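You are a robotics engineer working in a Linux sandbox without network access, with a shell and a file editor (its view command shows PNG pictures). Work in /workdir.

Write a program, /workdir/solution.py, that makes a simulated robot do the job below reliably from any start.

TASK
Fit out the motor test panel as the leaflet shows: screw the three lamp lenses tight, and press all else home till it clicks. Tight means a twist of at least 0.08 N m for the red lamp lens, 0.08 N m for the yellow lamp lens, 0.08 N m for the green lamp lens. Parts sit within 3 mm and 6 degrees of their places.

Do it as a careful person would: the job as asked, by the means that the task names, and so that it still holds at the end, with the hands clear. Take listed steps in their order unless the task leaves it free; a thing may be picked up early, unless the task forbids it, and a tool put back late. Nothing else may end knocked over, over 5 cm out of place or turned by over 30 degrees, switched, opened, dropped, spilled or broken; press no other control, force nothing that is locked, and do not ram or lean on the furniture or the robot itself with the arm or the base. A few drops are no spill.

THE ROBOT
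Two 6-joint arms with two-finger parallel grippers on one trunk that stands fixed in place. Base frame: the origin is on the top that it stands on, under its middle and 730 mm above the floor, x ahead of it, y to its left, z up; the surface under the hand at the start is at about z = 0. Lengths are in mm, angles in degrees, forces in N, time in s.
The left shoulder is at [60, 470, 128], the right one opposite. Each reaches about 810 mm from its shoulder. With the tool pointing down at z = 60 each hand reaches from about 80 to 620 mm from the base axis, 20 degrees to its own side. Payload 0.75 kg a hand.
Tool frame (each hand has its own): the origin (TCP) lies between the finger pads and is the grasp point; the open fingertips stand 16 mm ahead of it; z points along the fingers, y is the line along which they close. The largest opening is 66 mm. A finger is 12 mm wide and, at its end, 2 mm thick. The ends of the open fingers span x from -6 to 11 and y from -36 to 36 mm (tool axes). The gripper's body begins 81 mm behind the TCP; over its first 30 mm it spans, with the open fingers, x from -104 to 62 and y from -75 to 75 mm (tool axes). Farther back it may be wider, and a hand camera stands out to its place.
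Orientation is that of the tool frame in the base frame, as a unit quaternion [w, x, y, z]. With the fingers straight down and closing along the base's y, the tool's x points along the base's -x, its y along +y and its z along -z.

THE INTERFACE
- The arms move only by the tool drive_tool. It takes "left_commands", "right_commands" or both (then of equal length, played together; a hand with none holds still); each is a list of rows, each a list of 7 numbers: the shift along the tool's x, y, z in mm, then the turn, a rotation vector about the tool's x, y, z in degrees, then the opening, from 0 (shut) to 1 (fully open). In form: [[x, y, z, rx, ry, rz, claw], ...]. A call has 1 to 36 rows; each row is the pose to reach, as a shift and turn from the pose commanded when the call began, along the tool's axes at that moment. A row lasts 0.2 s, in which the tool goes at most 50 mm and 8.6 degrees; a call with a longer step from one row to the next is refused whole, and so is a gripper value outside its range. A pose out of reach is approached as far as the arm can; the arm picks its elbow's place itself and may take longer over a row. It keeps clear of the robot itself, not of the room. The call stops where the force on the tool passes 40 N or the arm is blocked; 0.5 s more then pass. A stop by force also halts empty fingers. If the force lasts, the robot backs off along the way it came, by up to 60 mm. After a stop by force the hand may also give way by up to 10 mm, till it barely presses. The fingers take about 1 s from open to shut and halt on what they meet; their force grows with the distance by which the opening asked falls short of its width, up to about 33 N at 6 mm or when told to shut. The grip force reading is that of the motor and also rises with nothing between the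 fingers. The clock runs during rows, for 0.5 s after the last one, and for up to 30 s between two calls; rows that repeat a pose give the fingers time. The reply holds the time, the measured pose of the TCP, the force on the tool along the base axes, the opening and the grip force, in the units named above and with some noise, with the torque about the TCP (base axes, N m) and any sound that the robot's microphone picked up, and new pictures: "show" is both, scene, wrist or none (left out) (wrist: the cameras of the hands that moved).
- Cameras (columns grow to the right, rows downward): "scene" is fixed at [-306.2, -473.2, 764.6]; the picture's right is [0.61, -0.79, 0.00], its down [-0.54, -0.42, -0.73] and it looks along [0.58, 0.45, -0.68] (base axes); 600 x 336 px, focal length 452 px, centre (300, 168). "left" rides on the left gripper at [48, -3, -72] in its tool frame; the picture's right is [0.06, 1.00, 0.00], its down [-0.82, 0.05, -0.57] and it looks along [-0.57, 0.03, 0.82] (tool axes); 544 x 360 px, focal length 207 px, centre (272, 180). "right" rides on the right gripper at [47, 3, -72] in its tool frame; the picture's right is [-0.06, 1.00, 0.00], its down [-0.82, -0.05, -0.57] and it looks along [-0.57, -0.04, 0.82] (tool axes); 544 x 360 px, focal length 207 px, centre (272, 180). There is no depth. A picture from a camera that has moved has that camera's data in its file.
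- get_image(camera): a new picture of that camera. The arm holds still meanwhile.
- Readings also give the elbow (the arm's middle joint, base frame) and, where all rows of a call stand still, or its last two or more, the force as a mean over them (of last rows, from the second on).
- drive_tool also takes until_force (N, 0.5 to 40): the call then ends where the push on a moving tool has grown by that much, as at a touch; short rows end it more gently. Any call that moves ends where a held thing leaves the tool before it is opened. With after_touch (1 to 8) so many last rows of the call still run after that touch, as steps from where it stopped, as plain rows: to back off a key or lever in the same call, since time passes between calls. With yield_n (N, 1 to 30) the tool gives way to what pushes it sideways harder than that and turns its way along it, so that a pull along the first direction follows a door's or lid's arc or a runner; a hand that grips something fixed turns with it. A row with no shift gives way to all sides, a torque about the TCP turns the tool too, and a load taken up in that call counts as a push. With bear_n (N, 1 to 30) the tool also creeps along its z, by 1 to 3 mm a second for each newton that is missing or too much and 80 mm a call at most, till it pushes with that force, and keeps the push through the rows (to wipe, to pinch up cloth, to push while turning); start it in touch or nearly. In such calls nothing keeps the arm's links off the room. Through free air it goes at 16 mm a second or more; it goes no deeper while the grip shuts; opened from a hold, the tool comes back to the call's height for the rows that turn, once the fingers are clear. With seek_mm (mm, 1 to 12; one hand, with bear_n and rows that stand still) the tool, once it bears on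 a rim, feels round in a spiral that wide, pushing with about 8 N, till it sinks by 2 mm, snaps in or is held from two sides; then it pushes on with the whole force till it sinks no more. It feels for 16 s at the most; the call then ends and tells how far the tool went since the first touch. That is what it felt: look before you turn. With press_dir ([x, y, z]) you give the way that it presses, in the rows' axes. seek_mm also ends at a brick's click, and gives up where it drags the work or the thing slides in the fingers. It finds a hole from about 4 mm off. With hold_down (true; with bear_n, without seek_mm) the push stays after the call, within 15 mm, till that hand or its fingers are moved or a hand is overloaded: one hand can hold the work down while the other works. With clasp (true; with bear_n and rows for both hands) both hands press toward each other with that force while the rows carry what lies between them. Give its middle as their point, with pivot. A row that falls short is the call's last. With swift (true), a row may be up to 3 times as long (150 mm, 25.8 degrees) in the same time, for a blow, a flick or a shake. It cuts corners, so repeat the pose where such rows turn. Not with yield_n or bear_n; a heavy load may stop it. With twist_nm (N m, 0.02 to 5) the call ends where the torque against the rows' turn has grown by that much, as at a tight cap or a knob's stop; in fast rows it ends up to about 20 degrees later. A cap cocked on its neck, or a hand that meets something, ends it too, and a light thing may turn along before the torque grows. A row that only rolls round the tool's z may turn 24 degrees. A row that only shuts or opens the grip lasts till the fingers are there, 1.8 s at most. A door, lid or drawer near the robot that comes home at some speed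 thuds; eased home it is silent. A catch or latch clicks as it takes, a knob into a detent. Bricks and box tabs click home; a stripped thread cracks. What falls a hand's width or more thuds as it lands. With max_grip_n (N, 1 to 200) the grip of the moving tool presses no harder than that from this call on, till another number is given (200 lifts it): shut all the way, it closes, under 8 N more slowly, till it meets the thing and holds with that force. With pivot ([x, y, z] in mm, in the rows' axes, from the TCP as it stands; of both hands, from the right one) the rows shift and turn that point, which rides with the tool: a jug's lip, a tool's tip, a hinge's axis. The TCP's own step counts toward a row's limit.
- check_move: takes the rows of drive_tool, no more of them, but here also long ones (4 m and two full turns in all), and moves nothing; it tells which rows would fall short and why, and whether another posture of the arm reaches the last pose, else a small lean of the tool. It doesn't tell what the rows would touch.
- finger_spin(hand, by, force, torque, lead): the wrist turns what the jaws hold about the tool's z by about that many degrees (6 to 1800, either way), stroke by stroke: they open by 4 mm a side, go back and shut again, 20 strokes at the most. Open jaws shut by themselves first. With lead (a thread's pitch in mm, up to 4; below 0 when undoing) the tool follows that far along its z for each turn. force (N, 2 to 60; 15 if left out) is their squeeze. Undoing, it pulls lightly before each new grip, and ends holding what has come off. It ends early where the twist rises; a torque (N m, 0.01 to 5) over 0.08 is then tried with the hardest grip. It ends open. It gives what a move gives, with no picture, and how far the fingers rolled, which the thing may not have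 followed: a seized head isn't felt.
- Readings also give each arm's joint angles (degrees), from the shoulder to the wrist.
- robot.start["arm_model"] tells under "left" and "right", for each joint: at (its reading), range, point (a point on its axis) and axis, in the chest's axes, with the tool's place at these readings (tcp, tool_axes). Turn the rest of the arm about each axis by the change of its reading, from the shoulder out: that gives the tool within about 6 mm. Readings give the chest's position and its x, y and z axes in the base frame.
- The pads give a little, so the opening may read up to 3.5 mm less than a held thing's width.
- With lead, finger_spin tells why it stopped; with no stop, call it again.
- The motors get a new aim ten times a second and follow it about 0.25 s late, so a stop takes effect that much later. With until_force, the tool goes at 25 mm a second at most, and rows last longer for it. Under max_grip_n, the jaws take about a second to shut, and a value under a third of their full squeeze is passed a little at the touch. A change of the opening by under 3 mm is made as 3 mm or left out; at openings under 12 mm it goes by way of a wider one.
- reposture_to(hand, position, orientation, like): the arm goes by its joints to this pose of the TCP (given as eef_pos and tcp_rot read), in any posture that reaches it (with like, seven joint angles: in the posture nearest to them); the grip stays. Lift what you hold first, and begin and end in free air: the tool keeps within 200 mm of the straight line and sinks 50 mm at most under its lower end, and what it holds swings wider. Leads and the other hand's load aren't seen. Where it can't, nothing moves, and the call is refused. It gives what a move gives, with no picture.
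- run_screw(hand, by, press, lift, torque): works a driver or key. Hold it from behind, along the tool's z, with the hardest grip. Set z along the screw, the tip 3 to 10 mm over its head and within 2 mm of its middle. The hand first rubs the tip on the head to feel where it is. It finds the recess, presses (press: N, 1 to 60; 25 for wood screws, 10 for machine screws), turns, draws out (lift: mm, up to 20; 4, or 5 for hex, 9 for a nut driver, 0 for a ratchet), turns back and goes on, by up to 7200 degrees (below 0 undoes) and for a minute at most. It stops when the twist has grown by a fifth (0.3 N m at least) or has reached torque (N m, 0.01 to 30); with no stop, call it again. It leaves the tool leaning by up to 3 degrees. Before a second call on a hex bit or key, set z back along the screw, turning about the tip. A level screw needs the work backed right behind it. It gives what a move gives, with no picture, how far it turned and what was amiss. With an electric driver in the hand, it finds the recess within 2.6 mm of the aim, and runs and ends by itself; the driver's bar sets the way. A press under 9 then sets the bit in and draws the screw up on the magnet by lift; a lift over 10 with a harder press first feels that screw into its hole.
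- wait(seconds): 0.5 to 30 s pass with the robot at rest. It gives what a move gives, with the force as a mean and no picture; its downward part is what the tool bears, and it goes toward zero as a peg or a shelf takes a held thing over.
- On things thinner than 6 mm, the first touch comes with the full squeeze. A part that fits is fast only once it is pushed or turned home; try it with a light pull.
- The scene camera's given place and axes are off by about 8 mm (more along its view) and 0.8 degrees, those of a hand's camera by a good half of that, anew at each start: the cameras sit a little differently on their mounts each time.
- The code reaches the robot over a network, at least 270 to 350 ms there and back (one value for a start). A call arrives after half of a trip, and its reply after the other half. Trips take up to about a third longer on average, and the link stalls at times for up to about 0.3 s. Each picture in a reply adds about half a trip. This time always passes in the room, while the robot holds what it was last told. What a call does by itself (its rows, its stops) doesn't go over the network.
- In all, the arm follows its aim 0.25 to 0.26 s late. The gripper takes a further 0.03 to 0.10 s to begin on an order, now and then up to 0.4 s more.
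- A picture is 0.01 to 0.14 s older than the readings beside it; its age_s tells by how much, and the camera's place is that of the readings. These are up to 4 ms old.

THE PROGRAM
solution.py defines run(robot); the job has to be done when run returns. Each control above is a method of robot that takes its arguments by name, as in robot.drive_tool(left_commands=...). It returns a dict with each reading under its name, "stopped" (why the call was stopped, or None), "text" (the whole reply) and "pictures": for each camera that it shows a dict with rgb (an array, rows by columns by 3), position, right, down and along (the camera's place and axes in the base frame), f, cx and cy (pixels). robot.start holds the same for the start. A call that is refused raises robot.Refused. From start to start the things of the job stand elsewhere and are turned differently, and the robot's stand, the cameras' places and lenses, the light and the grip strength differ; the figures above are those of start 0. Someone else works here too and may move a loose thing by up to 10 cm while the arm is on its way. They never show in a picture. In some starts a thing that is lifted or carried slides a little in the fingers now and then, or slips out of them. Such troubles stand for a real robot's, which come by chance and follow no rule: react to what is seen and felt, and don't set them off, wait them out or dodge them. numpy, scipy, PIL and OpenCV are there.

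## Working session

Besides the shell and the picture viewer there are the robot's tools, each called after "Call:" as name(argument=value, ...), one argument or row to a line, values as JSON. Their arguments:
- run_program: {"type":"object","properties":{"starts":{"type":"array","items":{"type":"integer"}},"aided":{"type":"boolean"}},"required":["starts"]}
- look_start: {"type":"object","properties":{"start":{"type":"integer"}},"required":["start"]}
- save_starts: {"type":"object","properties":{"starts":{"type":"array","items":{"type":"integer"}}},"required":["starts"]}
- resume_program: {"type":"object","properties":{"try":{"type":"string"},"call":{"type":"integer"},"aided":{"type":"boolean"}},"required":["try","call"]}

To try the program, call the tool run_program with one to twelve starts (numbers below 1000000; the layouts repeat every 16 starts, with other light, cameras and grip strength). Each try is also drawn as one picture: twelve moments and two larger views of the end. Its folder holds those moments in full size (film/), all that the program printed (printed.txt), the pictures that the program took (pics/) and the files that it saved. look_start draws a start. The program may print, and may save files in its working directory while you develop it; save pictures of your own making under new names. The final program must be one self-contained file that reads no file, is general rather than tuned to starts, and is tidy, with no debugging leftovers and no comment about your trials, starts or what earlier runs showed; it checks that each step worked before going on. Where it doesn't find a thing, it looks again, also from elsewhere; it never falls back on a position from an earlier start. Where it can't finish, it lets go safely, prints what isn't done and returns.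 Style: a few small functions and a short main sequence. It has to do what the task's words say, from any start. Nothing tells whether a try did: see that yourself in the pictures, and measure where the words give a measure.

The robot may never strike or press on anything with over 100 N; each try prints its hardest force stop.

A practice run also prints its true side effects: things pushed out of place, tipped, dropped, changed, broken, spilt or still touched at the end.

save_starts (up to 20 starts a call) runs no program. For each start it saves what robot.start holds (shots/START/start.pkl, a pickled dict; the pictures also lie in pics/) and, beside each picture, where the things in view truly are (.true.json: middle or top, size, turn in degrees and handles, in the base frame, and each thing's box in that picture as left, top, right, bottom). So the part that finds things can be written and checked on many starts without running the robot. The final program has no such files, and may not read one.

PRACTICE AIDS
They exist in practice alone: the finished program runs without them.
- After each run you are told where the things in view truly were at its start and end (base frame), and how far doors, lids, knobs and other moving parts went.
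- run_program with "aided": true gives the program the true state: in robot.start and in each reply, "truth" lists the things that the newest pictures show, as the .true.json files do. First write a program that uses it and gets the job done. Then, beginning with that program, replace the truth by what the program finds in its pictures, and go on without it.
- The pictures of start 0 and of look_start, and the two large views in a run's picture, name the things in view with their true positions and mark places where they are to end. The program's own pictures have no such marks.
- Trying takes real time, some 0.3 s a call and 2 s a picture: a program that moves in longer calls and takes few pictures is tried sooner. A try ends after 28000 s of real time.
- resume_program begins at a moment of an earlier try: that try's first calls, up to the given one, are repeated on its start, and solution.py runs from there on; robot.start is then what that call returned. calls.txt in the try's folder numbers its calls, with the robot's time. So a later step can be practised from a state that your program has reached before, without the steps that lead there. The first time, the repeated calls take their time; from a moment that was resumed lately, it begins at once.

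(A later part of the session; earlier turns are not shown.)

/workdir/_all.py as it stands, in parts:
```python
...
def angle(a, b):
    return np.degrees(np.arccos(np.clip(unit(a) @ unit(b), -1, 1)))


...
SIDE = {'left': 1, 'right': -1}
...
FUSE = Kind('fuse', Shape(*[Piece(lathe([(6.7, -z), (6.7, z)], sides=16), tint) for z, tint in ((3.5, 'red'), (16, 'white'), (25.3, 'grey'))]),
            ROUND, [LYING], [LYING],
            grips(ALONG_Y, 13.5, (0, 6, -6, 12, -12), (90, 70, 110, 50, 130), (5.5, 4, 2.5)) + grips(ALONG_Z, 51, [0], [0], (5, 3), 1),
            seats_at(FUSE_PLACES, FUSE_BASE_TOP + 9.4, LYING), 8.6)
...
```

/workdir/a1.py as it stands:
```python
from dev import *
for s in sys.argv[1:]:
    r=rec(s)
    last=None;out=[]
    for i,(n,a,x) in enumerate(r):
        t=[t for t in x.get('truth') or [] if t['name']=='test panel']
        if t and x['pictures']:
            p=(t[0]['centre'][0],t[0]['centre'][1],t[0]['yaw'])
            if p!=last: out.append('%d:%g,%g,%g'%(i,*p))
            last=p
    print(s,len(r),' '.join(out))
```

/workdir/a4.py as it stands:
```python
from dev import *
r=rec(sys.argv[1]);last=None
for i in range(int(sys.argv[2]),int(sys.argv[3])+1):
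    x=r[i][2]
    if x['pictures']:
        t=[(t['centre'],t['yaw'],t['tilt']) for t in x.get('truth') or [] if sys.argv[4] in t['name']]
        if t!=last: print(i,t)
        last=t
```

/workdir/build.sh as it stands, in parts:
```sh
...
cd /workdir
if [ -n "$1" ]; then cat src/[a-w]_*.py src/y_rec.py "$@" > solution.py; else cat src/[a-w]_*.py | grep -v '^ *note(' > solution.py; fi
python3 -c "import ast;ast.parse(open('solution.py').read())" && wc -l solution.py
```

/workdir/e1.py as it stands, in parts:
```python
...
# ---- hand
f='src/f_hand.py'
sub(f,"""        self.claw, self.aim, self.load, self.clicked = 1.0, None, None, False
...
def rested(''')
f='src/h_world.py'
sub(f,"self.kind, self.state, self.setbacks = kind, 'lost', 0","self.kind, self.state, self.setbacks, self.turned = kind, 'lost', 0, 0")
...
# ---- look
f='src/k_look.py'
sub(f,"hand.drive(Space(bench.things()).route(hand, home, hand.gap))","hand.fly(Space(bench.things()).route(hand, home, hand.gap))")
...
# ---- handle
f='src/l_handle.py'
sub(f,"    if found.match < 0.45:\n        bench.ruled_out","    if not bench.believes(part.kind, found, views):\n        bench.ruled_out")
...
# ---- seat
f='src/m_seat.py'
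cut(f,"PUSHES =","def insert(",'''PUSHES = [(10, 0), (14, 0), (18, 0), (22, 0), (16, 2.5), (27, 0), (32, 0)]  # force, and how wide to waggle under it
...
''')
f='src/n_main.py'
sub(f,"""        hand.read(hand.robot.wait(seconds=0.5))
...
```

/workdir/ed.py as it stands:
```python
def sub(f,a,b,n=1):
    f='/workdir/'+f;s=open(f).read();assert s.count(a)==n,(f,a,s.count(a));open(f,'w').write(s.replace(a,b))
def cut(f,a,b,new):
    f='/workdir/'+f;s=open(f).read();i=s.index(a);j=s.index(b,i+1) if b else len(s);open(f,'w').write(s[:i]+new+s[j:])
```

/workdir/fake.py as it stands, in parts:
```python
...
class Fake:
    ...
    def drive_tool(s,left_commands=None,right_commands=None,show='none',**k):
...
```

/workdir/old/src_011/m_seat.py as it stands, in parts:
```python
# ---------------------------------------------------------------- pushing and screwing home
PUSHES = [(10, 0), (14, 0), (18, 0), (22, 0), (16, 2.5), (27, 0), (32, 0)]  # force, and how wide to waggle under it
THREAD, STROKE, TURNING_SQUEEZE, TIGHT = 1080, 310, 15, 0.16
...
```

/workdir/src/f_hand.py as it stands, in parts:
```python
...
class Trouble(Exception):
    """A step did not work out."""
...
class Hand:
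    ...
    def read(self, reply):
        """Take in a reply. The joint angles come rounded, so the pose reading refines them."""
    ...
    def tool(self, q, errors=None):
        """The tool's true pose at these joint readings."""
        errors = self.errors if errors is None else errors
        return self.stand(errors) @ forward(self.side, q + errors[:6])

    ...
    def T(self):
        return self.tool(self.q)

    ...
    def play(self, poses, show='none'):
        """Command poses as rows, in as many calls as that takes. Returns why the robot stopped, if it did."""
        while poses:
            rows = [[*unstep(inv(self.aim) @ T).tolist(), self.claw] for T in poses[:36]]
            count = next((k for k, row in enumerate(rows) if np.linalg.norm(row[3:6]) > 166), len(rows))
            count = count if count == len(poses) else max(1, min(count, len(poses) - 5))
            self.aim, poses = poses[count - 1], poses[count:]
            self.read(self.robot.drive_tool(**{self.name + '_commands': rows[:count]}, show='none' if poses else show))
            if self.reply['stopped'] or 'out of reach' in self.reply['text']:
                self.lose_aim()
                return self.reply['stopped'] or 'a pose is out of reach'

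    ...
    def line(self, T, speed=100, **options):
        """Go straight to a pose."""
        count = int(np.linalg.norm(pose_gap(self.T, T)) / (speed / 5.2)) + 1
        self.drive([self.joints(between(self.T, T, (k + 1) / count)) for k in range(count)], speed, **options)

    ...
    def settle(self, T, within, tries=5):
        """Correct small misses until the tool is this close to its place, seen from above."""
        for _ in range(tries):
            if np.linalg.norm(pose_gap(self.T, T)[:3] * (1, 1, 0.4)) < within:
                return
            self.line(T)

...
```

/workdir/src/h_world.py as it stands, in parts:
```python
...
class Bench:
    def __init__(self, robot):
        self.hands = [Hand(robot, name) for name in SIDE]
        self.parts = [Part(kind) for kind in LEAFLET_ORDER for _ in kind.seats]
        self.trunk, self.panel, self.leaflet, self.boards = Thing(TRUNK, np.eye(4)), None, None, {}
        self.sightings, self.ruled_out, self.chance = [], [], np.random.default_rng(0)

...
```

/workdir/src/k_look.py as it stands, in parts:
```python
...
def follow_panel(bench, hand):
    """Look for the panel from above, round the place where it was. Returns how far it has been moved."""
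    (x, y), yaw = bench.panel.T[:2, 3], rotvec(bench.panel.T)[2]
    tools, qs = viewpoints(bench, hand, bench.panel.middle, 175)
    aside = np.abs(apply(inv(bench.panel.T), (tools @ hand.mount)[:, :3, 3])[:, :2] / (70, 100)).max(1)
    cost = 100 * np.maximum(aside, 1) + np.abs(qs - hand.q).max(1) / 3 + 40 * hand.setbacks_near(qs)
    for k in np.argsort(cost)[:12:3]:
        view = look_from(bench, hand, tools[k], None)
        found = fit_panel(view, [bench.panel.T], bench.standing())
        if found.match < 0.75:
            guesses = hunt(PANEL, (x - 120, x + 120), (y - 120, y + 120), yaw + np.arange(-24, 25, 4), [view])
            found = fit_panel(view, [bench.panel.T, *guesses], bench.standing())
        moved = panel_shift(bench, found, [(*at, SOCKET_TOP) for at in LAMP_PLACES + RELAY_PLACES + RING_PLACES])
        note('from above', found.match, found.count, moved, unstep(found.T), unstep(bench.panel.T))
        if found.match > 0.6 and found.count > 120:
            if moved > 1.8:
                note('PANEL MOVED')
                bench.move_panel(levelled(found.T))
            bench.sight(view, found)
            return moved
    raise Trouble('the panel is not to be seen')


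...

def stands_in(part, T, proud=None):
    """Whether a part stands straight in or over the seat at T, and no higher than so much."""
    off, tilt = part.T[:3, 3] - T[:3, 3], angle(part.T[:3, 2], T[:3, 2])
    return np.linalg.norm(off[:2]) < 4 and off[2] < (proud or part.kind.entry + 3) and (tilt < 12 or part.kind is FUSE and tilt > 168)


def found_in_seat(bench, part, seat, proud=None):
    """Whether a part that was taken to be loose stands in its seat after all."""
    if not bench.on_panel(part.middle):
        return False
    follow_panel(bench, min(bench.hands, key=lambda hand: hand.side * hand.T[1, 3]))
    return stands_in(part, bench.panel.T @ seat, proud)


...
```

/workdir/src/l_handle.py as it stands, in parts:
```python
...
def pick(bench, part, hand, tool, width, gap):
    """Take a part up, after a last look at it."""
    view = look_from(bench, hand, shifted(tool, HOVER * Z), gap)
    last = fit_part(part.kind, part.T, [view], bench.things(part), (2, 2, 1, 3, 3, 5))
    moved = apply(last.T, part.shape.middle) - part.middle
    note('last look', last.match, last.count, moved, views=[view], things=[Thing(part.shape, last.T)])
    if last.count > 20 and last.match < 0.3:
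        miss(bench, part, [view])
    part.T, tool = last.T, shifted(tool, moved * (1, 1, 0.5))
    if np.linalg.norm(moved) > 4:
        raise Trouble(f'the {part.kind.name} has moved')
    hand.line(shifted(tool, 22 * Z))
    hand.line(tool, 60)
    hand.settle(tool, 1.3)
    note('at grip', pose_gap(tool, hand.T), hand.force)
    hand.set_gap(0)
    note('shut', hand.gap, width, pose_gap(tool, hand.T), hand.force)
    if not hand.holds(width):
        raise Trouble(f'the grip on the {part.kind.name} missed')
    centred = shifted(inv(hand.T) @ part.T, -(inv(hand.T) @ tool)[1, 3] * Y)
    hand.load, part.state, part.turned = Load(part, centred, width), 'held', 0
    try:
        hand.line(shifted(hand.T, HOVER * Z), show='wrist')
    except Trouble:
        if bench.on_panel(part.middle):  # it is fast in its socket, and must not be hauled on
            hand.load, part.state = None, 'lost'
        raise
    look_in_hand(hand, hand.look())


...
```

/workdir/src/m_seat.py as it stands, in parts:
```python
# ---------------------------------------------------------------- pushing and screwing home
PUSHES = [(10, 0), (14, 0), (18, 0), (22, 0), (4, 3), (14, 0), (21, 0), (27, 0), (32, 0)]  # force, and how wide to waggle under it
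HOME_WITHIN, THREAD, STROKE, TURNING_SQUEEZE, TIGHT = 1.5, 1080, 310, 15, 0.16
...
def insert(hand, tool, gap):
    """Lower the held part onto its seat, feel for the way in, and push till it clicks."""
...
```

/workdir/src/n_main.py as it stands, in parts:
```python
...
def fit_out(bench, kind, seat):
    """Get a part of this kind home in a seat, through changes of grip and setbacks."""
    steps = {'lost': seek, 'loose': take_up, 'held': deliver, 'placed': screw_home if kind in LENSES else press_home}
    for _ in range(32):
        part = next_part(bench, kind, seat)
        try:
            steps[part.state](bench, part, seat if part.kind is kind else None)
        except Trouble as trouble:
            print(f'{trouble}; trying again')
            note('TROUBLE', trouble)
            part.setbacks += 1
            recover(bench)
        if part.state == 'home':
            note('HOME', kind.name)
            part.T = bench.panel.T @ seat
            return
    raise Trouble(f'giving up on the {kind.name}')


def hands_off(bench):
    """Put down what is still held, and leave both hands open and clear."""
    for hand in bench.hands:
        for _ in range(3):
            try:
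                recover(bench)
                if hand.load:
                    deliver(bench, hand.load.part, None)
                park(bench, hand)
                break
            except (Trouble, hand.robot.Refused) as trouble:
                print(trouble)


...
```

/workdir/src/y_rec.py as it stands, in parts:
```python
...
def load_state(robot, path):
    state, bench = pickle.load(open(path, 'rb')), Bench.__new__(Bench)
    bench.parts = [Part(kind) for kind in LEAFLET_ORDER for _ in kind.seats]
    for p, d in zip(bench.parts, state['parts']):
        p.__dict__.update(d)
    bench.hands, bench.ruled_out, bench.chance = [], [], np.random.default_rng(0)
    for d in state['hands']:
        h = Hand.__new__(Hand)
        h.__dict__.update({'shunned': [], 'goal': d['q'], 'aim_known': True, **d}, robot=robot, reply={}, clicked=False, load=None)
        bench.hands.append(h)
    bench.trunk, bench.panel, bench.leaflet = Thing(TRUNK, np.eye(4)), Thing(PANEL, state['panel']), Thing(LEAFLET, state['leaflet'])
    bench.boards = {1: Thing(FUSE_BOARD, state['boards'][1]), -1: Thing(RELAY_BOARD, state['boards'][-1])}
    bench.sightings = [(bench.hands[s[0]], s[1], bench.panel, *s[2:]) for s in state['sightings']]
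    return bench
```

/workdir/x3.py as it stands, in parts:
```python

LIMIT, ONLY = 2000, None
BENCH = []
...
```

```bash
cd /workdir; cat > /tmp/e.py <<'E'
import sys;sys.path.insert(0,'/workdir')
from ed import *
sub('src/k_look.py','if moved > 1.8:','if moved > 2.3:')
sub('src/m_seat.py','(22, 0), (4, 3), (14, 0), (21, 0), (27, 0), (32, 0)]','(22, 0), (16, 2.5), (27, 0), (32, 0)]')
cut('src/k_look.py','def stands_in(','def found_in_seat(','''def stands_in(part, T, proud=None):
    """Whether a part stands straight in or over the seat at T, and no higher than so much. A fuse that slopes lies on an end stop."""
    off, tilt = part.T[:3, 3] - T[:3, 3], angle(part.T[:3, 2], T[:3, 2])
    straight = min(tilt, 180 - tilt) < 4 or off[2] < 2 if part.kind is FUSE else True
    return np.linalg.norm(off[:2]) < 4 and off[2] < (proud or part.kind.entry + 3) and straight and (tilt < 12 or part.kind is FUSE and tilt > 168)


''')
cut('src/k_look.py','    straight = min(','def found_in_seat(','''    straight = min(tilt, 180 - tilt) < (4 if off[2] > 2 else 12) if part.kind is FUSE else tilt < 12
    return straight and np.linalg.norm(off[:2]) < 4 and off[2] < (proud or part.kind.entry + 3)


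''')
sub('src/l_handle.py','''    hand.line(tool, 60)
    hand.settle(tool, 1.3)
''','''    hand.line(tool, 60)
    if hand.T[2, 3] > tool[2, 3] + 6:
        raise Trouble(f'the fingers met something on their way to the {part.kind.name}')
    hand.settle(tool, 1.3)
''')
sub('src/f_hand.py','''            self.aim, poses = poses[count - 1], poses[count:]
            self.read(self.robot.drive_tool(**{self.name + '_commands': rows[:count]}, show='none' if poses else show))
''','''            self.read(self.robot.drive_tool(**{self.name + '_commands': rows[:count]}, show=show if count == len(poses) else 'none'))
            self.aim, poses = poses[count - 1], poses[count:]
''')
sub('src/n_main.py','''        except Trouble as trouble:
            print(f'{trouble}; trying again')''','''        except (Trouble, bench.robot.Refused) as trouble:
            print(f'{trouble}; trying again')''')
sub('src/n_main.py','except (Trouble, hand.robot.Refused) as trouble:','except (Trouble, bench.robot.Refused) as trouble:')
sub('src/h_world.py','        self.hands = [Hand(robot, name) for name in SIDE]','        self.robot, self.hands = robot, [Hand(robot, name) for name in SIDE]')
sub('src/y_rec.py','bench.hands, bench.ruled_out,','bench.robot = robot\n    bench.hands, bench.ruled_out,')
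sub('x3.py','LIMIT, ONLY = 2000, None','LIMIT, ONLY = 2600, None')
E
python3 /tmp/e.py; ./build.sh x3.py; grep -h "at grip" runs/011*/notes.txt runs/012*/notes.txt | awk '{gsub(/[\[\]]/," ");print $7}' | sort -n | tail -8
```

```text
1839 solution.py
1.66
1.67
1.73
1.88
1.93
2.24
5.17
14.54
```

Call:
run_program(
  starts=[64,65,66,67,68,69,70,71,78,79],
  aided=true,
)

```text
start 64: the program ran to its end; ended at 2125 s after 808 calls; force stops 1, the hardest at 40 N; side effects: none; picture: runs/013_start64/film.png
truly, at the start (base frame, mm): cartridge fuse middle [344.0, 235.0, 16.0], turned 83.0 degrees; cartridge fuse middle [148.0, 327.0, 7.0], turned 131.0 degrees; cartridge fuse middle [187.0, 240.0, 16.0], turned -121.0 degrees; fuse cover middle [353.0, 449.0, 31.0], turned -66.0 degrees; black capacitor middle [371.0, 285.0, 27.0], turned 117.0 degrees; white capacitor middle [239.0, 378.0, 24.0], turned -97.0 degrees; link plug middle [282.0, -387.0, 7.0], turned 142.0 degrees; link plug middle [223.0, -183.0, 16.0], turned -107.0 degrees; link plug middle [186.0, -239.0, 16.0], turned 98.0 degrees; orange relay middle [189.0, -327.0, 26.0], turned -92.0 degrees; blue timer middle [389.0, -355.0, 26.0], turned -57.0 degrees; red lamp lens middle [275.0, -183.0, 22.0], turned 15.0 degrees; yellow lamp lens middle [321.0, -104.0, 13.0], turned -2.0 degrees; green lamp lens middle [217.0, -379.0, 13.0], turned 146.0 degrees; relay board middle [285.0, -245.0, 10.0], turned -90.0 degrees; test panel middle [280.0, 50.0, 26.0], turned -90.0 degrees
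truly, at the end (base frame, mm): cartridge fuse middle [279.0, 88.0, 48.0], turned -90.0 degrees; cartridge fuse middle [280.0, 160.0, 49.0], turned 89.0 degrees; cartridge fuse middle [279.0, 124.0, 48.0], turned -90.0 degrees; fuse cover middle [280.0, 124.0, 54.0], turned -90.0 degrees; black capacitor middle [352.0, 155.0, 62.0], turned -94.0 degrees; white capacitor middle [352.0, 95.0, 58.0], turned -177.0 degrees; link plug middle [280.0, -55.0, 49.0], turned -90.0 degrees; link plug middle [280.0, -20.0, 49.0], turned -90.0 degrees; link plug middle [280.0, 15.0, 49.0], turned -90.0 degrees; orange relay middle [352.0, 14.0, 62.0], turned -90.0 degrees; blue timer middle [352.0, -50.0, 63.0], turned -90.0 degrees; red lamp lens middle [208.0, 125.0, 50.0], turned 31.0 degrees; yellow lamp lens middle [208.0, 50.0, 50.0], turned -110.0 degrees; green lamp lens middle [208.0, -25.0, 50.0], turned 131.0 degrees; fuse board middle [285.0, 345.0, 12.0], turned -90.0 degrees; relay board middle [285.0, -245.0, 10.0], turned -90.0 degrees
the fuse is not in its socket; trying again
the fuse is not in its socket; trying again
the fuse cover is not where it was; trying again
the fuse cover is not where it was; trying again
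the fuse cover is not where it was; trying again
the fuse cover is nowhere to be seen; trying again
the fuse cover is not where it was; trying again
the fuse cover is not where it was; trying again
the fuse cover is not where it was; trying again
All parts are home and the lenses are tight.

start 65: the program ran to its end; ended at 1235 s after 508 calls; force stops 0; side effects: none; picture: runs/013_start65/film.png
truly, at the start (base frame, mm): cartridge fuse middle [234.0, 204.0, 16.0], turned 6.0 degrees; cartridge fuse middle [160.0, 192.0, 7.0], turned -164.0 degrees; cartridge fuse middle [211.0, 405.0, 16.0], turned 48.0 degrees; fuse cover middle [404.0, 416.0, 27.0], turned -135.0 degrees; black capacitor middle [314.0, 202.0, 27.0], turned 110.0 degrees; white capacitor middle [285.0, 405.0, 24.0], turned 87.0 degrees; link plug middle [153.0, -328.0, 7.0], turned 167.0 degrees; link plug middle [166.0, -201.0, 9.0], turned -180.0 degrees; link plug middle [277.0, -353.0, 26.0], turned 137.0 degrees; orange relay middle [353.0, -432.0, 17.0], turned -11.0 degrees; blue timer middle [277.0, -235.0, 26.0], turned 155.0 degrees; red lamp lens middle [210.0, -364.0, 22.0], turned -2.0 degrees; yellow lamp lens middle [412.0, -202.0, 13.0], turned 17.0 degrees; green lamp lens middle [410.0, -424.0, 13.0], turned -174.0 degrees; test panel middle [280.0, 0.0, 26.0], turned -90.0 degrees; relay board middle [285.0, -295.0, 10.0], turned -90.0 degrees
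truly, at the end (base frame, mm): cartridge fuse middle [280.0, 110.0, 48.0], turned 90.0 degrees; cartridge fuse middle [280.0, 74.0, 48.0], turned 90.0 degrees; cartridge fuse middle [280.0, 38.0, 49.0], turned -90.0 degrees; fuse cover middle [280.0, 74.0, 54.0], turned 90.0 degrees; black capacitor middle [352.0, 106.0, 63.0], turned 105.0 degrees; white capacitor middle [352.0, 45.0, 58.0], turned 29.0 degrees; link plug middle [280.0, -105.0, 49.0], turned -90.0 degrees; link plug middle [280.0, -70.0, 49.0], turned -90.0 degrees; link plug middle [280.0, -35.0, 49.0], turned -90.0 degrees; orange relay middle [352.0, -36.0, 62.0], turned -90.0 degrees; blue timer middle [352.0, -100.0, 63.0], turned -90.0 degrees; red lamp lens middle [208.0, 75.0, 50.0], turned 59.0 degrees; yellow lamp lens middle [208.0, 0.0, 50.0], turned 37.0 degrees; green lamp lens middle [208.0, -75.0, 50.0], turned -130.0 degrees; relay board middle [285.0, -295.0, 10.0], turned -90.0 degrees; fuse board middle [289.0, 296.0, 12.0], turned -92.0 degrees
All parts are home and the lenses are tight.

start 66: the program ran to its end; ended at 1243 s after 510 calls; force stops 0; side effects: none; picture: runs/013_start66/film.png
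truly, at the start (base frame, mm): cartridge fuse middle [191.0, 395.0, 7.0], turned -12.0 degrees; cartridge fuse middle [225.0, 421.0, 16.0], turned 5.0 degrees; cartridge fuse middle [391.0, 301.0, 16.0], turned 11.0 degrees; fuse cover middle [328.0, 425.0, 31.0], turned 108.0 degrees; black capacitor middle [332.0, 238.0, 27.0], turned 16.0 degrees; white capacitor middle [446.0, 445.0, 20.0], turned 54.0 degrees; link plug middle [293.0, -381.0, 7.0], turned -99.0 degrees; link plug middle [211.0, -184.0, 16.0], turned -160.0 degrees; link plug middle [143.0, -208.0, 7.0], turned 163.0 degrees; orange relay middle [420.0, -321.0, 22.0], turned 26.0 degrees; blue timer middle [128.0, -313.0, 17.0], turned -168.0 degrees; red lamp lens middle [270.0, -158.0, 22.0], turned -132.0 degrees; yellow lamp lens middle [415.0, -257.0, 13.0], turned -107.0 degrees; green lamp lens middle [204.0, -376.0, 13.0], turned 58.0 degrees; test panel middle [280.0, 50.0, 26.0], turned -90.0 degrees; relay board middle [285.0, -245.0, 10.0], turned -90.0 degrees
truly, at the end (base frame, mm): cartridge fuse middle [280.0, 160.0, 49.0], turned -90.0 degrees; cartridge fuse middle [280.0, 124.0, 48.0], turned -90.0 degrees; cartridge fuse middle [280.0, 88.0, 48.0], turned 90.0 degrees; fuse cover middle [280.0, 124.0, 54.0], turned 90.0 degrees; black capacitor middle [352.0, 155.0, 62.0], turned 56.0 degrees; white capacitor middle [352.0, 95.0, 58.0], turned -147.0 degrees; link plug middle [280.0, -20.0, 49.0], turned -91.0 degrees; link plug middle [280.0, 15.0, 49.0], turned -90.0 degrees; link plug middle [280.0, -55.0, 49.0], turned -91.0 degrees; orange relay middle [352.0, 15.0, 61.0], turned -90.0 degrees; blue timer middle [352.0, -50.0, 63.0], turned -90.0 degrees; red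 lamp lens middle [208.0, 125.0, 50.0], turned -122.0 degrees; yellow lamp lens middle [208.0, 50.0, 50.0], turned -50.0 degrees; green lamp lens middle [208.0, -25.0, 50.0], turned 36.0 degrees; fuse board middle [318.0, 350.0, 12.0], turned -88.0 degrees; relay board middle [282.0, -245.0, 10.0], turned -91.0 degrees
the left hand was stopped: a pose is out of reach; trying again
the left hand was stopped: a pose is out of reach; trying again
All parts are home and the lenses are tight.

start 67: the program ran to its end; ended at 1136 s after 480 calls; force stops 0; side effects: none; picture: runs/013_start67/film.png
truly, at the start (base frame, mm): cartridge fuse middle [372.0, 208.0, 16.0], turned 2.0 degrees; cartridge fuse middle [270.0, 429.0, 13.0], turned 175.0 degrees; cartridge fuse middle [257.0, 318.0, 16.0], turned 134.0 degrees; fuse cover middle [386.0, 372.0, 31.0], turned -76.0 degrees; black capacitor middle [251.0, 255.0, 27.0], turned -34.0 degrees; white capacitor middle [415.0, 246.0, 24.0], turned 126.0 degrees; link plug middle [277.0, -309.0, 16.0], turned -161.0 degrees; link plug middle [408.0, -328.0, 16.0], turned 58.0 degrees; orange relay middle [219.0, -258.0, 25.0], turned -174.0 degrees; blue timer middle [345.0, -264.0, 26.0], turned 16.0 degrees; red lamp lens middle [251.0, -383.0, 22.0], turned 168.0 degrees; yellow lamp lens middle [288.0, -241.0, 22.0], turned -141.0 degrees; green lamp lens middle [445.0, -258.0, 22.0], turned -134.0 degrees; test panel middle [330.0, 0.0, 26.0], turned -90.0 degrees; relay board middle [341.0, -309.0, 10.0], turned -84.0 degrees; fuse board middle [358.0, 304.0, 12.0], turned -89.0 degrees
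truly, at the end (base frame, mm): cartridge fuse middle [329.0, 110.0, 48.0], turned 90.0 degrees; cartridge fuse middle [329.0, 74.0, 48.0], turned 90.0 degrees; cartridge fuse middle [329.0, 38.0, 48.0], turned 90.0 degrees; fuse cover middle [330.0, 74.0, 54.0], turned -90.0 degrees; black capacitor middle [402.0, 105.0, 62.0], turned 75.0 degrees; white capacitor middle [402.0, 45.0, 58.0], turned -180.0 degrees; link plug middle [330.0, -70.0, 49.0], turned -90.0 degrees; link plug middle [330.0, -105.0, 49.0], turned -90.0 degrees; link plug middle [330.0, -35.0, 49.0], turned -90.0 degrees; orange relay middle [402.0, -35.0, 61.0], turned -90.0 degrees; blue timer middle [402.0, -100.0, 63.0], turned -90.0 degrees; red lamp lens middle [258.0, 75.0, 50.0], turned -86.0 degrees; yellow lamp lens middle [258.0, 0.0, 50.0], turned -155.0 degrees; green lamp lens middle [258.0, -75.0, 50.0], turned -57.0 degrees; relay board middle [341.0, -309.0, 10.0], turned -84.0 degrees; fuse board middle [358.0, 304.0, 12.0], turned -89.0 degrees
All parts are home and the lenses are tight.

start 68: the program ran to its end; ended at 2105 s after 898 calls; force stops 1, the hardest at 40 N; side effects: none; picture: runs/013_start68/film.png
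truly, at the start (base frame, mm): cartridge fuse middle [230.0, 278.0, 16.0], turned 146.0 degrees; cartridge fuse middle [280.0, 233.0, 16.0], turned 169.0 degrees; cartridge fuse middle [369.0, 354.0, 16.0], turned 82.0 degrees; fuse cover middle [449.0, 265.0, 27.0], turned -106.0 degrees; black capacitor middle [360.0, 269.0, 27.0], turned 134.0 degrees; white capacitor middle [277.0, 483.0, 20.0], turned 98.0 degrees; link plug middle [452.0, -214.0, 12.0], turned -5.0 degrees; link plug middle [224.0, -260.0, 16.0], turned 158.0 degrees; link plug middle [197.0, -153.0, 7.0], turned -31.0 degrees; orange relay middle [288.0, -154.0, 26.0], turned -142.0 degrees; blue timer middle [222.0, -329.0, 26.0], turned 40.0 degrees; red lamp lens middle [319.0, -267.0, 22.0], turned 42.0 degrees; yellow lamp lens middle [278.0, -407.0, 12.0], turned 3.0 degrees; green lamp lens middle [497.0, -311.0, 13.0], turned 76.0 degrees; test panel middle [330.0, 50.0, 26.0], turned -90.0 degrees; relay board middle [322.0, -249.0, 10.0], turned -99.0 degrees
truly, at the end (base frame, mm): cartridge fuse middle [329.0, 88.0, 48.0], turned -90.0 degrees; cartridge fuse middle [329.0, 124.0, 49.0], turned 90.0 degrees; cartridge fuse middle [329.0, 160.0, 48.0], turned 90.0 degrees; fuse cover middle [330.0, 124.0, 54.0], turned -90.0 degrees; white capacitor middle [402.0, 95.0, 58.0], turned -168.0 degrees; link plug middle [330.0, -55.0, 49.0], turned -89.0 degrees; link plug middle [330.0, 15.0, 49.0], turned -90.0 degrees; link plug middle [330.0, -20.0, 49.0], turned -90.0 degrees; orange relay middle [401.0, 15.0, 62.0], turned -90.0 degrees; blue timer middle [402.0, -50.0, 63.0], turned -90.0 degrees; red lamp lens middle [258.0, 125.0, 50.0], turned 72.0 degrees; yellow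 lamp lens middle [258.0, 50.0, 50.0], turned -43.0 degrees; green lamp lens middle [258.0, -25.0, 50.0], turned 78.0 degrees; fuse board middle [334.0, 345.0, 12.0], turned -90.0 degrees; relay board middle [322.0, -249.0, 10.0], turned -99.0 degrees
the fuse is not in its socket; trying again
the fuse is not in its socket; trying again
the fuse is not in its socket; trying again
the fuse is not in its socket; trying again
the fuse is not in its socket; trying again
the fuse does not go in; trying again
the fuse is not in its socket; trying again
the fuse is not in its socket; trying again
All parts are home and the lenses are tight.

start 69: the program ran to its end; ended at 1342 s after 562 calls; force stops 1, the hardest at 40 N; side effects: none; picture: runs/013_start69/film.png
truly, at the start (base frame, mm): cartridge fuse middle [437.0, 331.0, 7.0], turned 19.0 degrees; cartridge fuse middle [286.0, 445.0, 16.0], turned -31.0 degrees; cartridge fuse middle [240.0, 310.0, 20.0], turned -90.0 degrees; fuse cover middle [380.0, 428.0, 31.0], turned -7.0 degrees; black capacitor middle [308.0, 259.0, 18.0], turned -91.0 degrees; white capacitor middle [198.0, 495.0, 24.0], turned -21.0 degrees; link plug middle [324.0, -269.0, 26.0], turned 98.0 degrees; link plug middle [212.0, -292.0, 16.0], turned -26.0 degrees; link plug middle [417.0, -269.0, 7.0], turned 81.0 degrees; orange relay middle [306.0, -204.0, 26.0], turned 88.0 degrees; blue timer middle [151.0, -223.0, 22.0], turned 175.0 degrees; red lamp lens middle [287.0, -89.0, 22.0], turned -153.0 degrees; yellow lamp lens middle [409.0, -187.0, 17.0], turned 152.0 degrees; green lamp lens middle [276.0, -329.0, 13.0], turned 170.0 degrees; relay board middle [285.0, -195.0, 10.0], turned -90.0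 degrees; test panel middle [280.0, 100.0, 26.0], turned -90.0 degrees
truly, at the end (base frame, mm): cartridge fuse middle [279.0, 174.0, 48.0], turned -90.0 degrees; cartridge fuse middle [279.0, 210.0, 48.0], turned -90.0 degrees; cartridge fuse middle [279.0, 138.0, 48.0], turned 90.0 degrees; fuse cover middle [280.0, 174.0, 54.0], turned -90.0 degrees; black capacitor middle [350.0, 203.0, 64.0], turned 31.0 degrees; white capacitor middle [352.0, 145.0, 58.0], turned -172.0 degrees; link plug middle [280.0, 65.0, 49.0], turned 90.0 degrees; link plug middle [280.0, 30.0, 49.0], turned -89.0 degrees; link plug middle [280.0, -5.0, 49.0], turned -91.0 degrees; orange relay middle [352.0, 64.0, 62.0], turned -90.0 degrees; blue timer middle [352.0, 0.0, 63.0], turned -90.0 degrees; red lamp lens middle [208.0, 175.0, 50.0], turned -157.0 degrees; yellow lamp lens middle [208.0, 100.0, 50.0], turned -130.0 degrees; green lamp lens middle [208.0, 25.0, 50.0], turned 149.0 degrees; fuse board middle [285.0, 395.0, 12.0], turned -90.0 degrees; relay board middle [284.0, -195.0, 10.0], turned -90.0 degrees
the left hand was stopped: a pose is out of reach; trying again
the left hand was stopped: a pose is out of reach; trying again
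the left hand was stopped: a pose is out of reach; trying again
the left hand was stopped: a pose is out of reach; trying again
the left hand was stopped: a pose is out of reach; trying again
All parts are home and the lenses are tight.

start 70: the program ran to its end; ended at 1384 s after 567 calls; force stops 0; side effects: none; picture: runs/013_start70/film.png
truly, at the start (base frame, mm): cartridge fuse middle [214.0, 227.0, 16.0], turned -177.0 degrees; cartridge fuse middle [288.0, 343.0, 16.0], turned 29.0 degrees; cartridge fuse middle [188.0, 287.0, 12.0], turned -105.0 degrees; fuse cover middle [373.0, 412.0, 31.0], turned -58.0 degrees; black capacitor middle [348.0, 190.0, 27.0], turned 39.0 degrees; white capacitor middle [207.0, 360.0, 24.0], turned 52.0 degrees; link plug middle [425.0, -355.0, 7.0], turned 135.0 degrees; link plug middle [306.0, -184.0, 16.0], turned 133.0 degrees; link plug middle [310.0, -312.0, 16.0], turned -139.0 degrees; orange relay middle [224.0, -438.0, 17.0], turned -19.0 degrees; blue timer middle [182.0, -328.0, 26.0], turned 145.0 degrees; red lamp lens middle [409.0, -409.0, 13.0], turned -171.0 degrees; yellow lamp lens middle [316.0, -404.0, 22.0], turned -143.0 degrees; green lamp lens middle [148.0, -150.0, 12.0], turned -17.0 degrees; test panel middle [280.0, 0.0, 26.0], turned -90.0 degrees; relay board middle [285.0, -295.0, 10.0], turned -90.0 degrees
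truly, at the end (base frame, mm): cartridge fuse middle [279.0, 38.0, 48.0], turned 90.0 degrees; cartridge fuse middle [280.0, 74.0, 48.0], turned -90.0 degrees; cartridge fuse middle [279.0, 110.0, 48.0], turned -90.0 degrees; fuse cover middle [280.0, 74.0, 54.0], turned -90.0 degrees; black capacitor middle [352.0, 105.0, 62.0], turned 61.0 degrees; link plug middle [280.0, -105.0, 49.0], turned -90.0 degrees; link plug middle [280.0, -70.0, 49.0], turned -89.0 degrees; orange relay middle [352.0, -36.0, 62.0], turned -90.0 degrees; blue timer middle [352.0, -100.0, 63.0], turned -90.0 degrees; red lamp lens middle [208.0, 75.0, 50.0], turned -160.0 degrees; yellow lamp lens middle [208.0, 0.0, 50.0], turned -174.0 degrees; green lamp lens middle [208.0, -75.0, 50.0], turned -35.0 degrees; relay board middle [285.0, -295.0, 10.0], turned -90.0 degrees; fuse board middle [317.0, 299.0, 12.0], turned -87.0 degrees
the link plug has slid in the fingers; trying again
the green lamp lens is not in its socket; trying again
the green lamp lens is not where it was; trying again
All parts are home and the lenses are tight.

start 71: the program ran to its end; ended at 1166 s after 506 calls; force stops 0; side effects: none; picture: runs/013_start71/film.png
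truly, at the start (base frame, mm): cartridge fuse middle [294.0, 151.0, 7.0], turned -87.0 degrees; cartridge fuse middle [242.0, 277.0, 16.0], turned -95.0 degrees; cartridge fuse middle [211.0, 421.0, 7.0], turned -54.0 degrees; fuse cover middle [315.0, 388.0, 31.0], turned 36.0 degrees; black capacitor middle [170.0, 233.0, 18.0], turned 176.0 degrees; white capacitor middle [546.0, 366.0, 15.0], turned 38.0 degrees; link plug middle [213.0, -240.0, 9.0], turned 178.0 degrees; link plug middle [352.0, -249.0, 16.0], turned -100.0 degrees; link plug middle [420.0, -319.0, 16.0], turned -74.0 degrees; orange relay middle [230.0, -368.0, 26.0], turned -72.0 degrees; blue timer middle [316.0, -371.0, 40.0], turned -94.0 degrees; red lamp lens middle [333.0, -189.0, 22.0], turned 52.0 degrees; yellow lamp lens middle [327.0, -316.0, 22.0], turned 22.0 degrees; green lamp lens middle [304.0, -244.0, 22.0], turned -16.0 degrees; test panel middle [330.0, 0.0, 26.0], turned -90.0 degrees; relay board middle [330.0, -297.0, 10.0], turned -94.0 degrees
truly, at the end (base frame, mm): cartridge fuse middle [329.0, 110.0, 48.0], turned 90.0 degrees; cartridge fuse middle [329.0, 38.0, 48.0], turned 90.0 degrees; cartridge fuse middle [329.0, 74.0, 48.0], turned 90.0 degrees; fuse cover middle [330.0, 74.0, 54.0], turned -90.0 degrees; black capacitor middle [402.0, 106.0, 63.0], turned -162.0 degrees; white capacitor middle [402.0, 45.0, 58.0], turned 174.0 degrees; link plug middle [330.0, -70.0, 49.0], turned -91.0 degrees; link plug middle [330.0, -105.0, 49.0], turned -92.0 degrees; link plug middle [330.0, -35.0, 49.0], turned -90.0 degrees; orange relay middle [402.0, -36.0, 62.0], turned -90.0 degrees; blue timer middle [402.0, -100.0, 63.0], turned -90.0 degrees;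 red lamp lens middle [258.0, 75.0, 50.0], turned 10.0 degrees; yellow lamp lens middle [258.0, 0.0, 50.0], turned 39.0 degrees; green lamp lens middle [258.0, -75.0, 50.0], turned -20.0 degrees; relay board middle [330.0, -297.0, 10.0], turned -94.0 degrees; fuse board middle [335.0, 295.0, 12.0], turned -90.0 degrees
All parts are home and the lenses are tight.

start 78: the program ran to its end; ended at 1925 s after 846 calls; force stops 3, the hardest at 41 N; side effects: none; picture: runs/013_start78/film.png
truly, at the start (base frame, mm): cartridge fuse middle [297.0, 287.0, 16.0], turned -167.0 degrees; cartridge fuse middle [253.0, 489.0, 16.0], turned -155.0 degrees; cartridge fuse middle [243.0, 325.0, 16.0], turned 151.0 degrees; fuse cover middle [442.0, 407.0, 31.0], turned 172.0 degrees; black capacitor middle [390.0, 484.0, 27.0], turned -68.0 degrees; white capacitor middle [333.0, 486.0, 24.0], turned -27.0 degrees; link plug middle [250.0, -253.0, 16.0], turned -83.0 degrees; link plug middle [458.0, -153.0, 9.0], turned 21.0 degrees; link plug middle [202.0, -303.0, 15.0], turned -163.0 degrees; orange relay middle [475.0, -297.0, 21.0], turned -31.0 degrees; blue timer middle [465.0, -208.0, 22.0], turned 0.0 degrees; red lamp lens middle [209.0, -78.0, 13.0], turned 1.0 degrees; yellow lamp lens middle [354.0, -150.0, 22.0], turned -149.0 degrees; green lamp lens middle [332.0, -225.0, 22.0], turned -99.0 degrees; relay board middle [335.0, -195.0, 10.0], turned -90.0 degrees; test panel middle [330.0, 100.0, 26.0], turned -90.0 degrees
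truly, at the end (base frame, mm): cartridge fuse middle [330.0, 210.0, 48.0], turned 90.0 degrees; cartridge fuse middle [330.0, 174.0, 48.0], turned 90.0 degrees; cartridge fuse middle [330.0, 138.0, 48.0], turned 90.0 degrees; fuse cover middle [330.0, 174.0, 54.0], turned -90.0 degrees; black capacitor middle [402.0, 205.0, 62.0], turned 35.0 degrees; white capacitor middle [402.0, 145.0, 58.0], turned -164.0 degrees; link plug middle [330.0, -5.0, 49.0], turned -89.0 degrees; link plug middle [330.0, 65.0, 49.0], turned -90.0 degrees; link plug middle [330.0, 30.0, 49.0], turned -89.0 degrees; orange relay middle [402.0, 65.0, 62.0], turned -90.0 degrees; blue timer middle [402.0, -1.0, 63.0], turned -90.0 degrees; red lamp lens middle [258.0, 175.0, 50.0], turned -31.0 degrees; yellow lamp lens middle [258.0, 100.0, 50.0], turned -114.0 degrees; green lamp lens middle [258.0, 25.0, 50.0], turned -85.0 degrees; fuse board middle [347.0, 392.0, 12.0], turned -91.0 degrees; relay board middle [335.0, -195.0, 10.0], turned -90.0 degrees
the fuse does not click home; trying again
the link plug has slid in the fingers; trying again
the link plug is not in its socket; trying again
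the link plug is not where it was; trying again
the link plug has slid in the fingers; trying again
the link plug does not go in; trying again
the link plug has slid in the fingers; trying again
the green lamp lens is not tight yet; trying again
All parts are home and the lenses are tight.

start 79: the program ran to its end; ended at 1125 s after 488 calls; force stops 0; side effects: none; picture: runs/013_start79/film.png
truly, at the start (base frame, mm): cartridge fuse middle [325.0, 304.0, 16.0], turned -170.0 degrees; cartridge fuse middle [197.0, 302.0, 7.0], turned 123.0 degrees; cartridge fuse middle [215.0, 355.0, 13.0], turned -75.0 degrees; fuse cover middle [460.0, 381.0, 29.0], turned -1.0 degrees; black capacitor middle [279.0, 375.0, 27.0], turned -163.0 degrees; white capacitor middle [497.0, 319.0, 15.0], turned 9.0 degrees; link plug middle [359.0, -227.0, 16.0], turned 130.0 degrees; link plug middle [399.0, -332.0, 16.0], turned -96.0 degrees; link plug middle [456.0, -333.0, 9.0], turned -7.0 degrees; orange relay middle [319.0, -315.0, 26.0], turned -100.0 degrees; blue timer middle [240.0, -205.0, 26.0], turned 85.0 degrees; red lamp lens middle [234.0, -370.0, 22.0], turned -70.0 degrees; yellow lamp lens middle [154.0, -266.0, 13.0], turned -110.0 degrees; green lamp lens middle [303.0, -226.0, 22.0], turned 141.0 degrees; test panel middle [330.0, 0.0, 26.0], turned -90.0 degrees; fuse board middle [335.0, 303.0, 12.0], turned -90.0 degrees
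truly, at the end (base frame, mm): cartridge fuse middle [329.0, 110.0, 48.0], turned -90.0 degrees; cartridge fuse middle [329.0, 38.0, 49.0], turned 90.0 degrees; cartridge fuse middle [330.0, 74.0, 48.0], turned -90.0 degrees; fuse cover middle [330.0, 74.0, 54.0], turned -90.0 degrees; black capacitor middle [401.0, 106.0, 63.0], turned 90.0 degrees; white capacitor middle [402.0, 45.0, 58.0], turned 32.0 degrees; link plug middle [330.0, -105.0, 49.0], turned -90.0 degrees; link plug middle [330.0, -35.0, 49.0], turned -91.0 degrees; link plug middle [330.0, -70.0, 49.0], turned -90.0 degrees; orange relay middle [402.0, -35.0, 61.0], turned -90.0 degrees; blue timer middle [402.0, -100.0, 63.0], turned -90.0 degrees; red lamp lens middle [258.0, 75.0, 50.0], turned 2.0 degrees; yellow lamp lens middle [258.0, 0.0, 50.0], turned -74.0 degrees; green lamp lens middle [258.0, -75.0, 50.0], turned 145.0 degrees; fuse board middle [335.0, 303.0, 12.0], turned -90.0 degrees; relay board middle [335.0, -295.0, 10.0], turned -90.0 degrees
All parts are home and the lenses are tight.
```

```bash
cd /workdir; grep -v "   find" runs/013_start69/notes.txt | awk '$1>=30 && $1<=75' | cut -c1-170 | grep -v tinted; python3 a4.py 013_start69 30 562 "black cap"; python3 a1.py 013_start{64,65,66,67,68,69,70,71,78,79}
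```

```text
30 91s find red lamp lens 0.95 74 [287.49 -86.56 21.33] 2.26
30 91s find link plug 0.94 71 [326.29 -266.49 24.9 ] 1.65
30 91s find link plug 0.88 95 [213.45 -290.51 15.11] 92.70
30 91s find link plug 0.85 171 [419.02 -266.52 6.67] 91.16
30 91s find fuse 0.73 262 [435.29 334.44 7.72] 89.51
30 91s find fuse 0.73 178 [238.29 312.54 20.24] 91.23
30 91s find fuse 0.64 205 [283.36 448.13 15.36] 89.09
30 91s find fuse 0.44 37 [504.18 -119.95 14.06] 91.58
30 91s find link plug 0.32 170 [414.67 -248.13 7.46] 98.12
30 91s find orange relay 0.77 263 [307.05 -202.4 26.15] 91.28
30 91s find orange relay 0.16 251 [394.9 -193.33 17.34] 80.86
30 91s find yellow lamp lens 0.83 95 [410.5 -184.27 16.63] 17.09
30 91s find black capacitor 0.55 266 [307.18 261.62 17.6 ] 90.47
30 91s find yellow lamp lens 0.53 154 [408.88 -182.48 15.2 ] 95.87
30 91s find green lamp lens 0.93 104 [277.83 -326.45 11.87] 2.83
30 91s find white capacitor 0.80 173 [195.05 497.87 23.26] 89.95
30 91s find blue timer 0.72 305 [152.61 -221.87 20.91] 101.70
30 91s find fuse cover 0.77 408 [378.12 430.99 30.9 ] 1.50
30 91s find fuse cover 0.33 287 [342.02 -162.04 27.63] 21.04
30 91s find fuse cover 0.29 277 [344.83 -161.45 29.79] 5.50
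30 91s find fuse cover 0.25 388 [266.01 -276.13 31.96] 13.14
30 91s find fuse cover 0.24 213 [329.22 248.08 20.68] 14.59
30 91s find fuse cover 0.23 282 [333.78 -278.21 23.88] 6.58
30 91s find fuse cover 0.22 320 [341.53 -280.33 25.73] 4.26
30 91s find fuse cover 0.20 313 [352.56 -123.88 27.79] 11.87
30 91s find fuse cover 0.19 490 [402.24 -155.79 24.48] 11.72
30 91s find fuse cover 0.18 345 [345.19 -258.45 24.65] 5.96
30 91s find fuse cover 0.17 276 [259.16 -308.19 25.62] 0.27
30 91s find fuse cover 0.17 461 [402.61 -219.69 22.28] 2.35
30 91s find fuse cover 0.17 235 [332.02 -215.28 25.21] 2.04
30 91s find fuse cover 0.17 461 [403.01 -252.74 21.02] 3.01
30 91s find fuse cover 0.16 469 [403.9 -252.55 20.67] 6.61
30 91s find fuse cover 0.16 236 [327.39 -212.49 25.24] 3.06
30 91s find fuse cover 0.16 197 [216.06 -535.88 28.57] 14.19
30 91s find fuse cover 0.15 357 [350.53 -123.68 29.12] 11.52
30 91s find fuse cover 0.15 292 [318.57 -308.12 28.39] 16.57
30 91s find fuse cover 0.15 464 [402.14 -197.36 23.44] 1.11
30 91s find fuse cover 0.14 377 [217.35 -305.75 28.7 ] 3.11
30 91s find fuse cover 0.14 321 [279.42 -248.94 28.22] 2.88
30 91s find fuse cover 0.13 280 [150.64 -245.98 17.94] 5.58
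30 91s find fuse cover 0.13 396 [379.57 -307.13 26.86] 7.43
30 91s find fuse cover 0.12 487 [403.87 -271.78 25.17] 5.64
30 91s find fuse cover 0.12 347 [360.15 -265.97 24.04] 4.37
30 91s find fuse cover 0.10 321 [290.49 -83.78 29.96] 4.41
30 91s find fuse cover 0.10 427 [284.17 -342.04 25.56] 4.10
30 91s find fuse cover 0.10 279 [213.03 282.19 29.01] 1.48
30 91s find fuse cover 0.09 244 [240.03 283.75 26.56] 5.33
30 91s find fuse cover 0.09 309 [216.03 259.01 25.37] 9.70
30 91s find fuse cover 0.09 447 [415.9 -285.48 27.14] 1.88
30 91s find fuse cover 0.07 336 [388.85 188.82 23.47] 1.75
30 91s find fuse cover 0.07 442 [229.6 -363.77 24.82] 2.47
30 91s find fuse cover 0.04 407 [244.88 -379.07 26.46] 7.66
30 91s survey [] [array([279.31, 102.54, 0. , 0. , 0. , 0.3 ]), array([578.75, -3.28, 0. , 0. , 0. , -0.41]), array([283.43, 397.68, -0. , -0. , -0. , 0.36]), array([286.
32 126s locate black capacitor 0.55 309 [306.91 261.19 18.22] 90.43 [-0.27 -0.43 0.18]
32 126s take 6.16 left [306.81 258.57 26.22] 0.43 59.60 75.60
33 133s last look 0.57 175 [-0.1 -0.71 -0.7 ]
35 137s at grip [0.21 0.02 -0. 0.03 -0.02 -0.14] [0.4 0.6 -2.2]
36 139s shut 58.90 59.60 [0.26 -0.05 0.22 0.05 -0.01 -0.07] [-1.4 0.9 -0.7]
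37 141s in hand 0.55 0.48 199 0.56 177 [-0.18 -0. 0.08 -0.04 2.84 0.26] [-2.02 0.06 0.82 -0.25 17.5 0.49]
37 141s deliver 4.15 False [120.85 256.33 26.69] 6.92 75.60
38 146s in hand 0.53 0.50 178 0.61 202 [-0.1 -0.22 -0.01 -1.5 1.38 -0.59] [-2.25 0.12 0.93 -0.37 18.96 0.05]
42 154s put down [0.12 -0.54 0.03 0.02 -0.04 -0.02] [-0.6 2.3 -2. ]
46 162s locate black capacitor 0.64 341 [121.75 255.33 17.81] 90.01 [1.62 -2.13 -0.13]
46 162s take 1.13 left [114.42 251.16 18.23] 45.01 35.80 51.80
47 167s last look 0.74 167 [-0.06 0.03 -0.56]
49 171s at grip [-0.05 -0.16 -0.15 0.26 -0.07 0.05] [0.6 3.1 -2. ]
50 173s shut 34.30 35.80 [-0.13 -0.45 -0.04 0.08 -0.14 0.18] [0.4 1. -0.3]
51 175s in hand 0.73 0.73 183 0.74 183 [-0.18 -0.09 -0.22 -0.36 -0.06 -0.26] [-0.06 -0.09 -0.53 -0.44 -0.46 -0.39]
51 175s deliver 0.63 True [350.61 208.51 71.39] 45.12 51.80
52 181s in hand 0.72 0.71 183 0.72 183 [0.03 -0.01 -0.12 -0.13 -0.09 -0.05] [0.06 0. -0.27 0.18 -0.22 0.34]
52 181s panel 0.71 345 [-0.73 0.6 0.5 ]
54 186s above [0.09 -0.31 12.81 0.06 0.22 0.16] [2. -1. -0.9]
56 190s feel 0 [0.51 0.1 6.87 0.03 -0.06 0.02] [2.6 -4.5 0.8]
57 195s feel 1.50 [0.46 -0.08 6.03 0.24 0.01 0.4 ] [2.6 -6.5 0.9]
58 197s push 10 [0.38 -0.11 5.47 0.2 -0.21 0.38] [6.8 -4.9 8.4]
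59 198s push 14 [0.37 0.2 4.69 0.12 -0.28 0.49] [2.2 -7.8 8.9]
60 200s push 18 [0.08 -0.13 3.62 0.31 -0.23 0.66] [9.9 -8.9 12.5]
61 202s > drive_tool heard: snap
61 202s push 22 [-0.17 0.61 0.43 0.67 -0.27 0.48] [11.6 -12.5 15.1]
64 207s HOME black capacitor
66 213s locate white capacitor 0.79 277 [195.67 497.56 23.44] 90.95 [0.62 -0.31 -0.65]
66 213s take 1.35 left [201.57 511.12 28.76] 45.95 30.20 46.20
67 217s > drive_tool left hand out of reach, approached as far as the arm can: row 11 (row 11: the arm would meet the robot's body; short by 3.0 mm and 4.0 degrees)
67 217s TROUBLE the left hand was stopped: a pose is out of reach
73 228s locate white capacitor 0.80 284 [195.5 497.6 23.07] 90.42 [-0.18 0.05 -1.33]
73 228s take 1.37 left [201.25 510.72 29.43] 40.42 30.20 46.20
74 231s > drive_tool left hand out of reach, approached as far as the arm can: row 5 (row 5: the arm would meet the robot's body; short by 7.0 mm and 6.0 degrees)
74 231s TROUBLE the left hand was stopped: a pose is out of reach
31 [([308.0, 259.0, 18.0], -91.0, 90)]
37 [([309.0, 259.0, 73.0], -91.0, 90)]
38 [([121.0, 257.0, 74.0], -60.0, 90)]
45 [([123.0, 254.0, 18.0], -61.0, 90)]
51 [([123.0, 252.0, 72.0], -60.0, 90)]
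52 [([351.0, 205.0, 117.0], 31.0, 0)]
65 [([351.0, 206.0, 63.0], 32.0, 3)]
106 [([349.0, 202.0, 64.0], 31.0, 8)]
119 [([349.0, 203.0, 64.0], 31.0, 8)]
163 [([349.0, 203.0, 64.0], 31.0, 7)]
324 [([350.0, 203.0, 64.0], 31.0, 7)]
367 [([349.0, 203.0, 64.0], 31.0, 7)]
419 [([350.0, 203.0, 64.0], 31.0, 6)]
013_start64 809 0:280,50,-90
013_start65 509 0:280,0,-90
013_start66 511 0:280,50,-90
013_start67 481 0:330,0,-90
013_start68 899 0:330,50,-90
013_start69 563 0:280,100,-90
013_start70 568 0:280,0,-90
013_start71 507 0:330,0,-90
013_start78 847 0:330,100,-90
013_start79 489 0:330,0,-90
```

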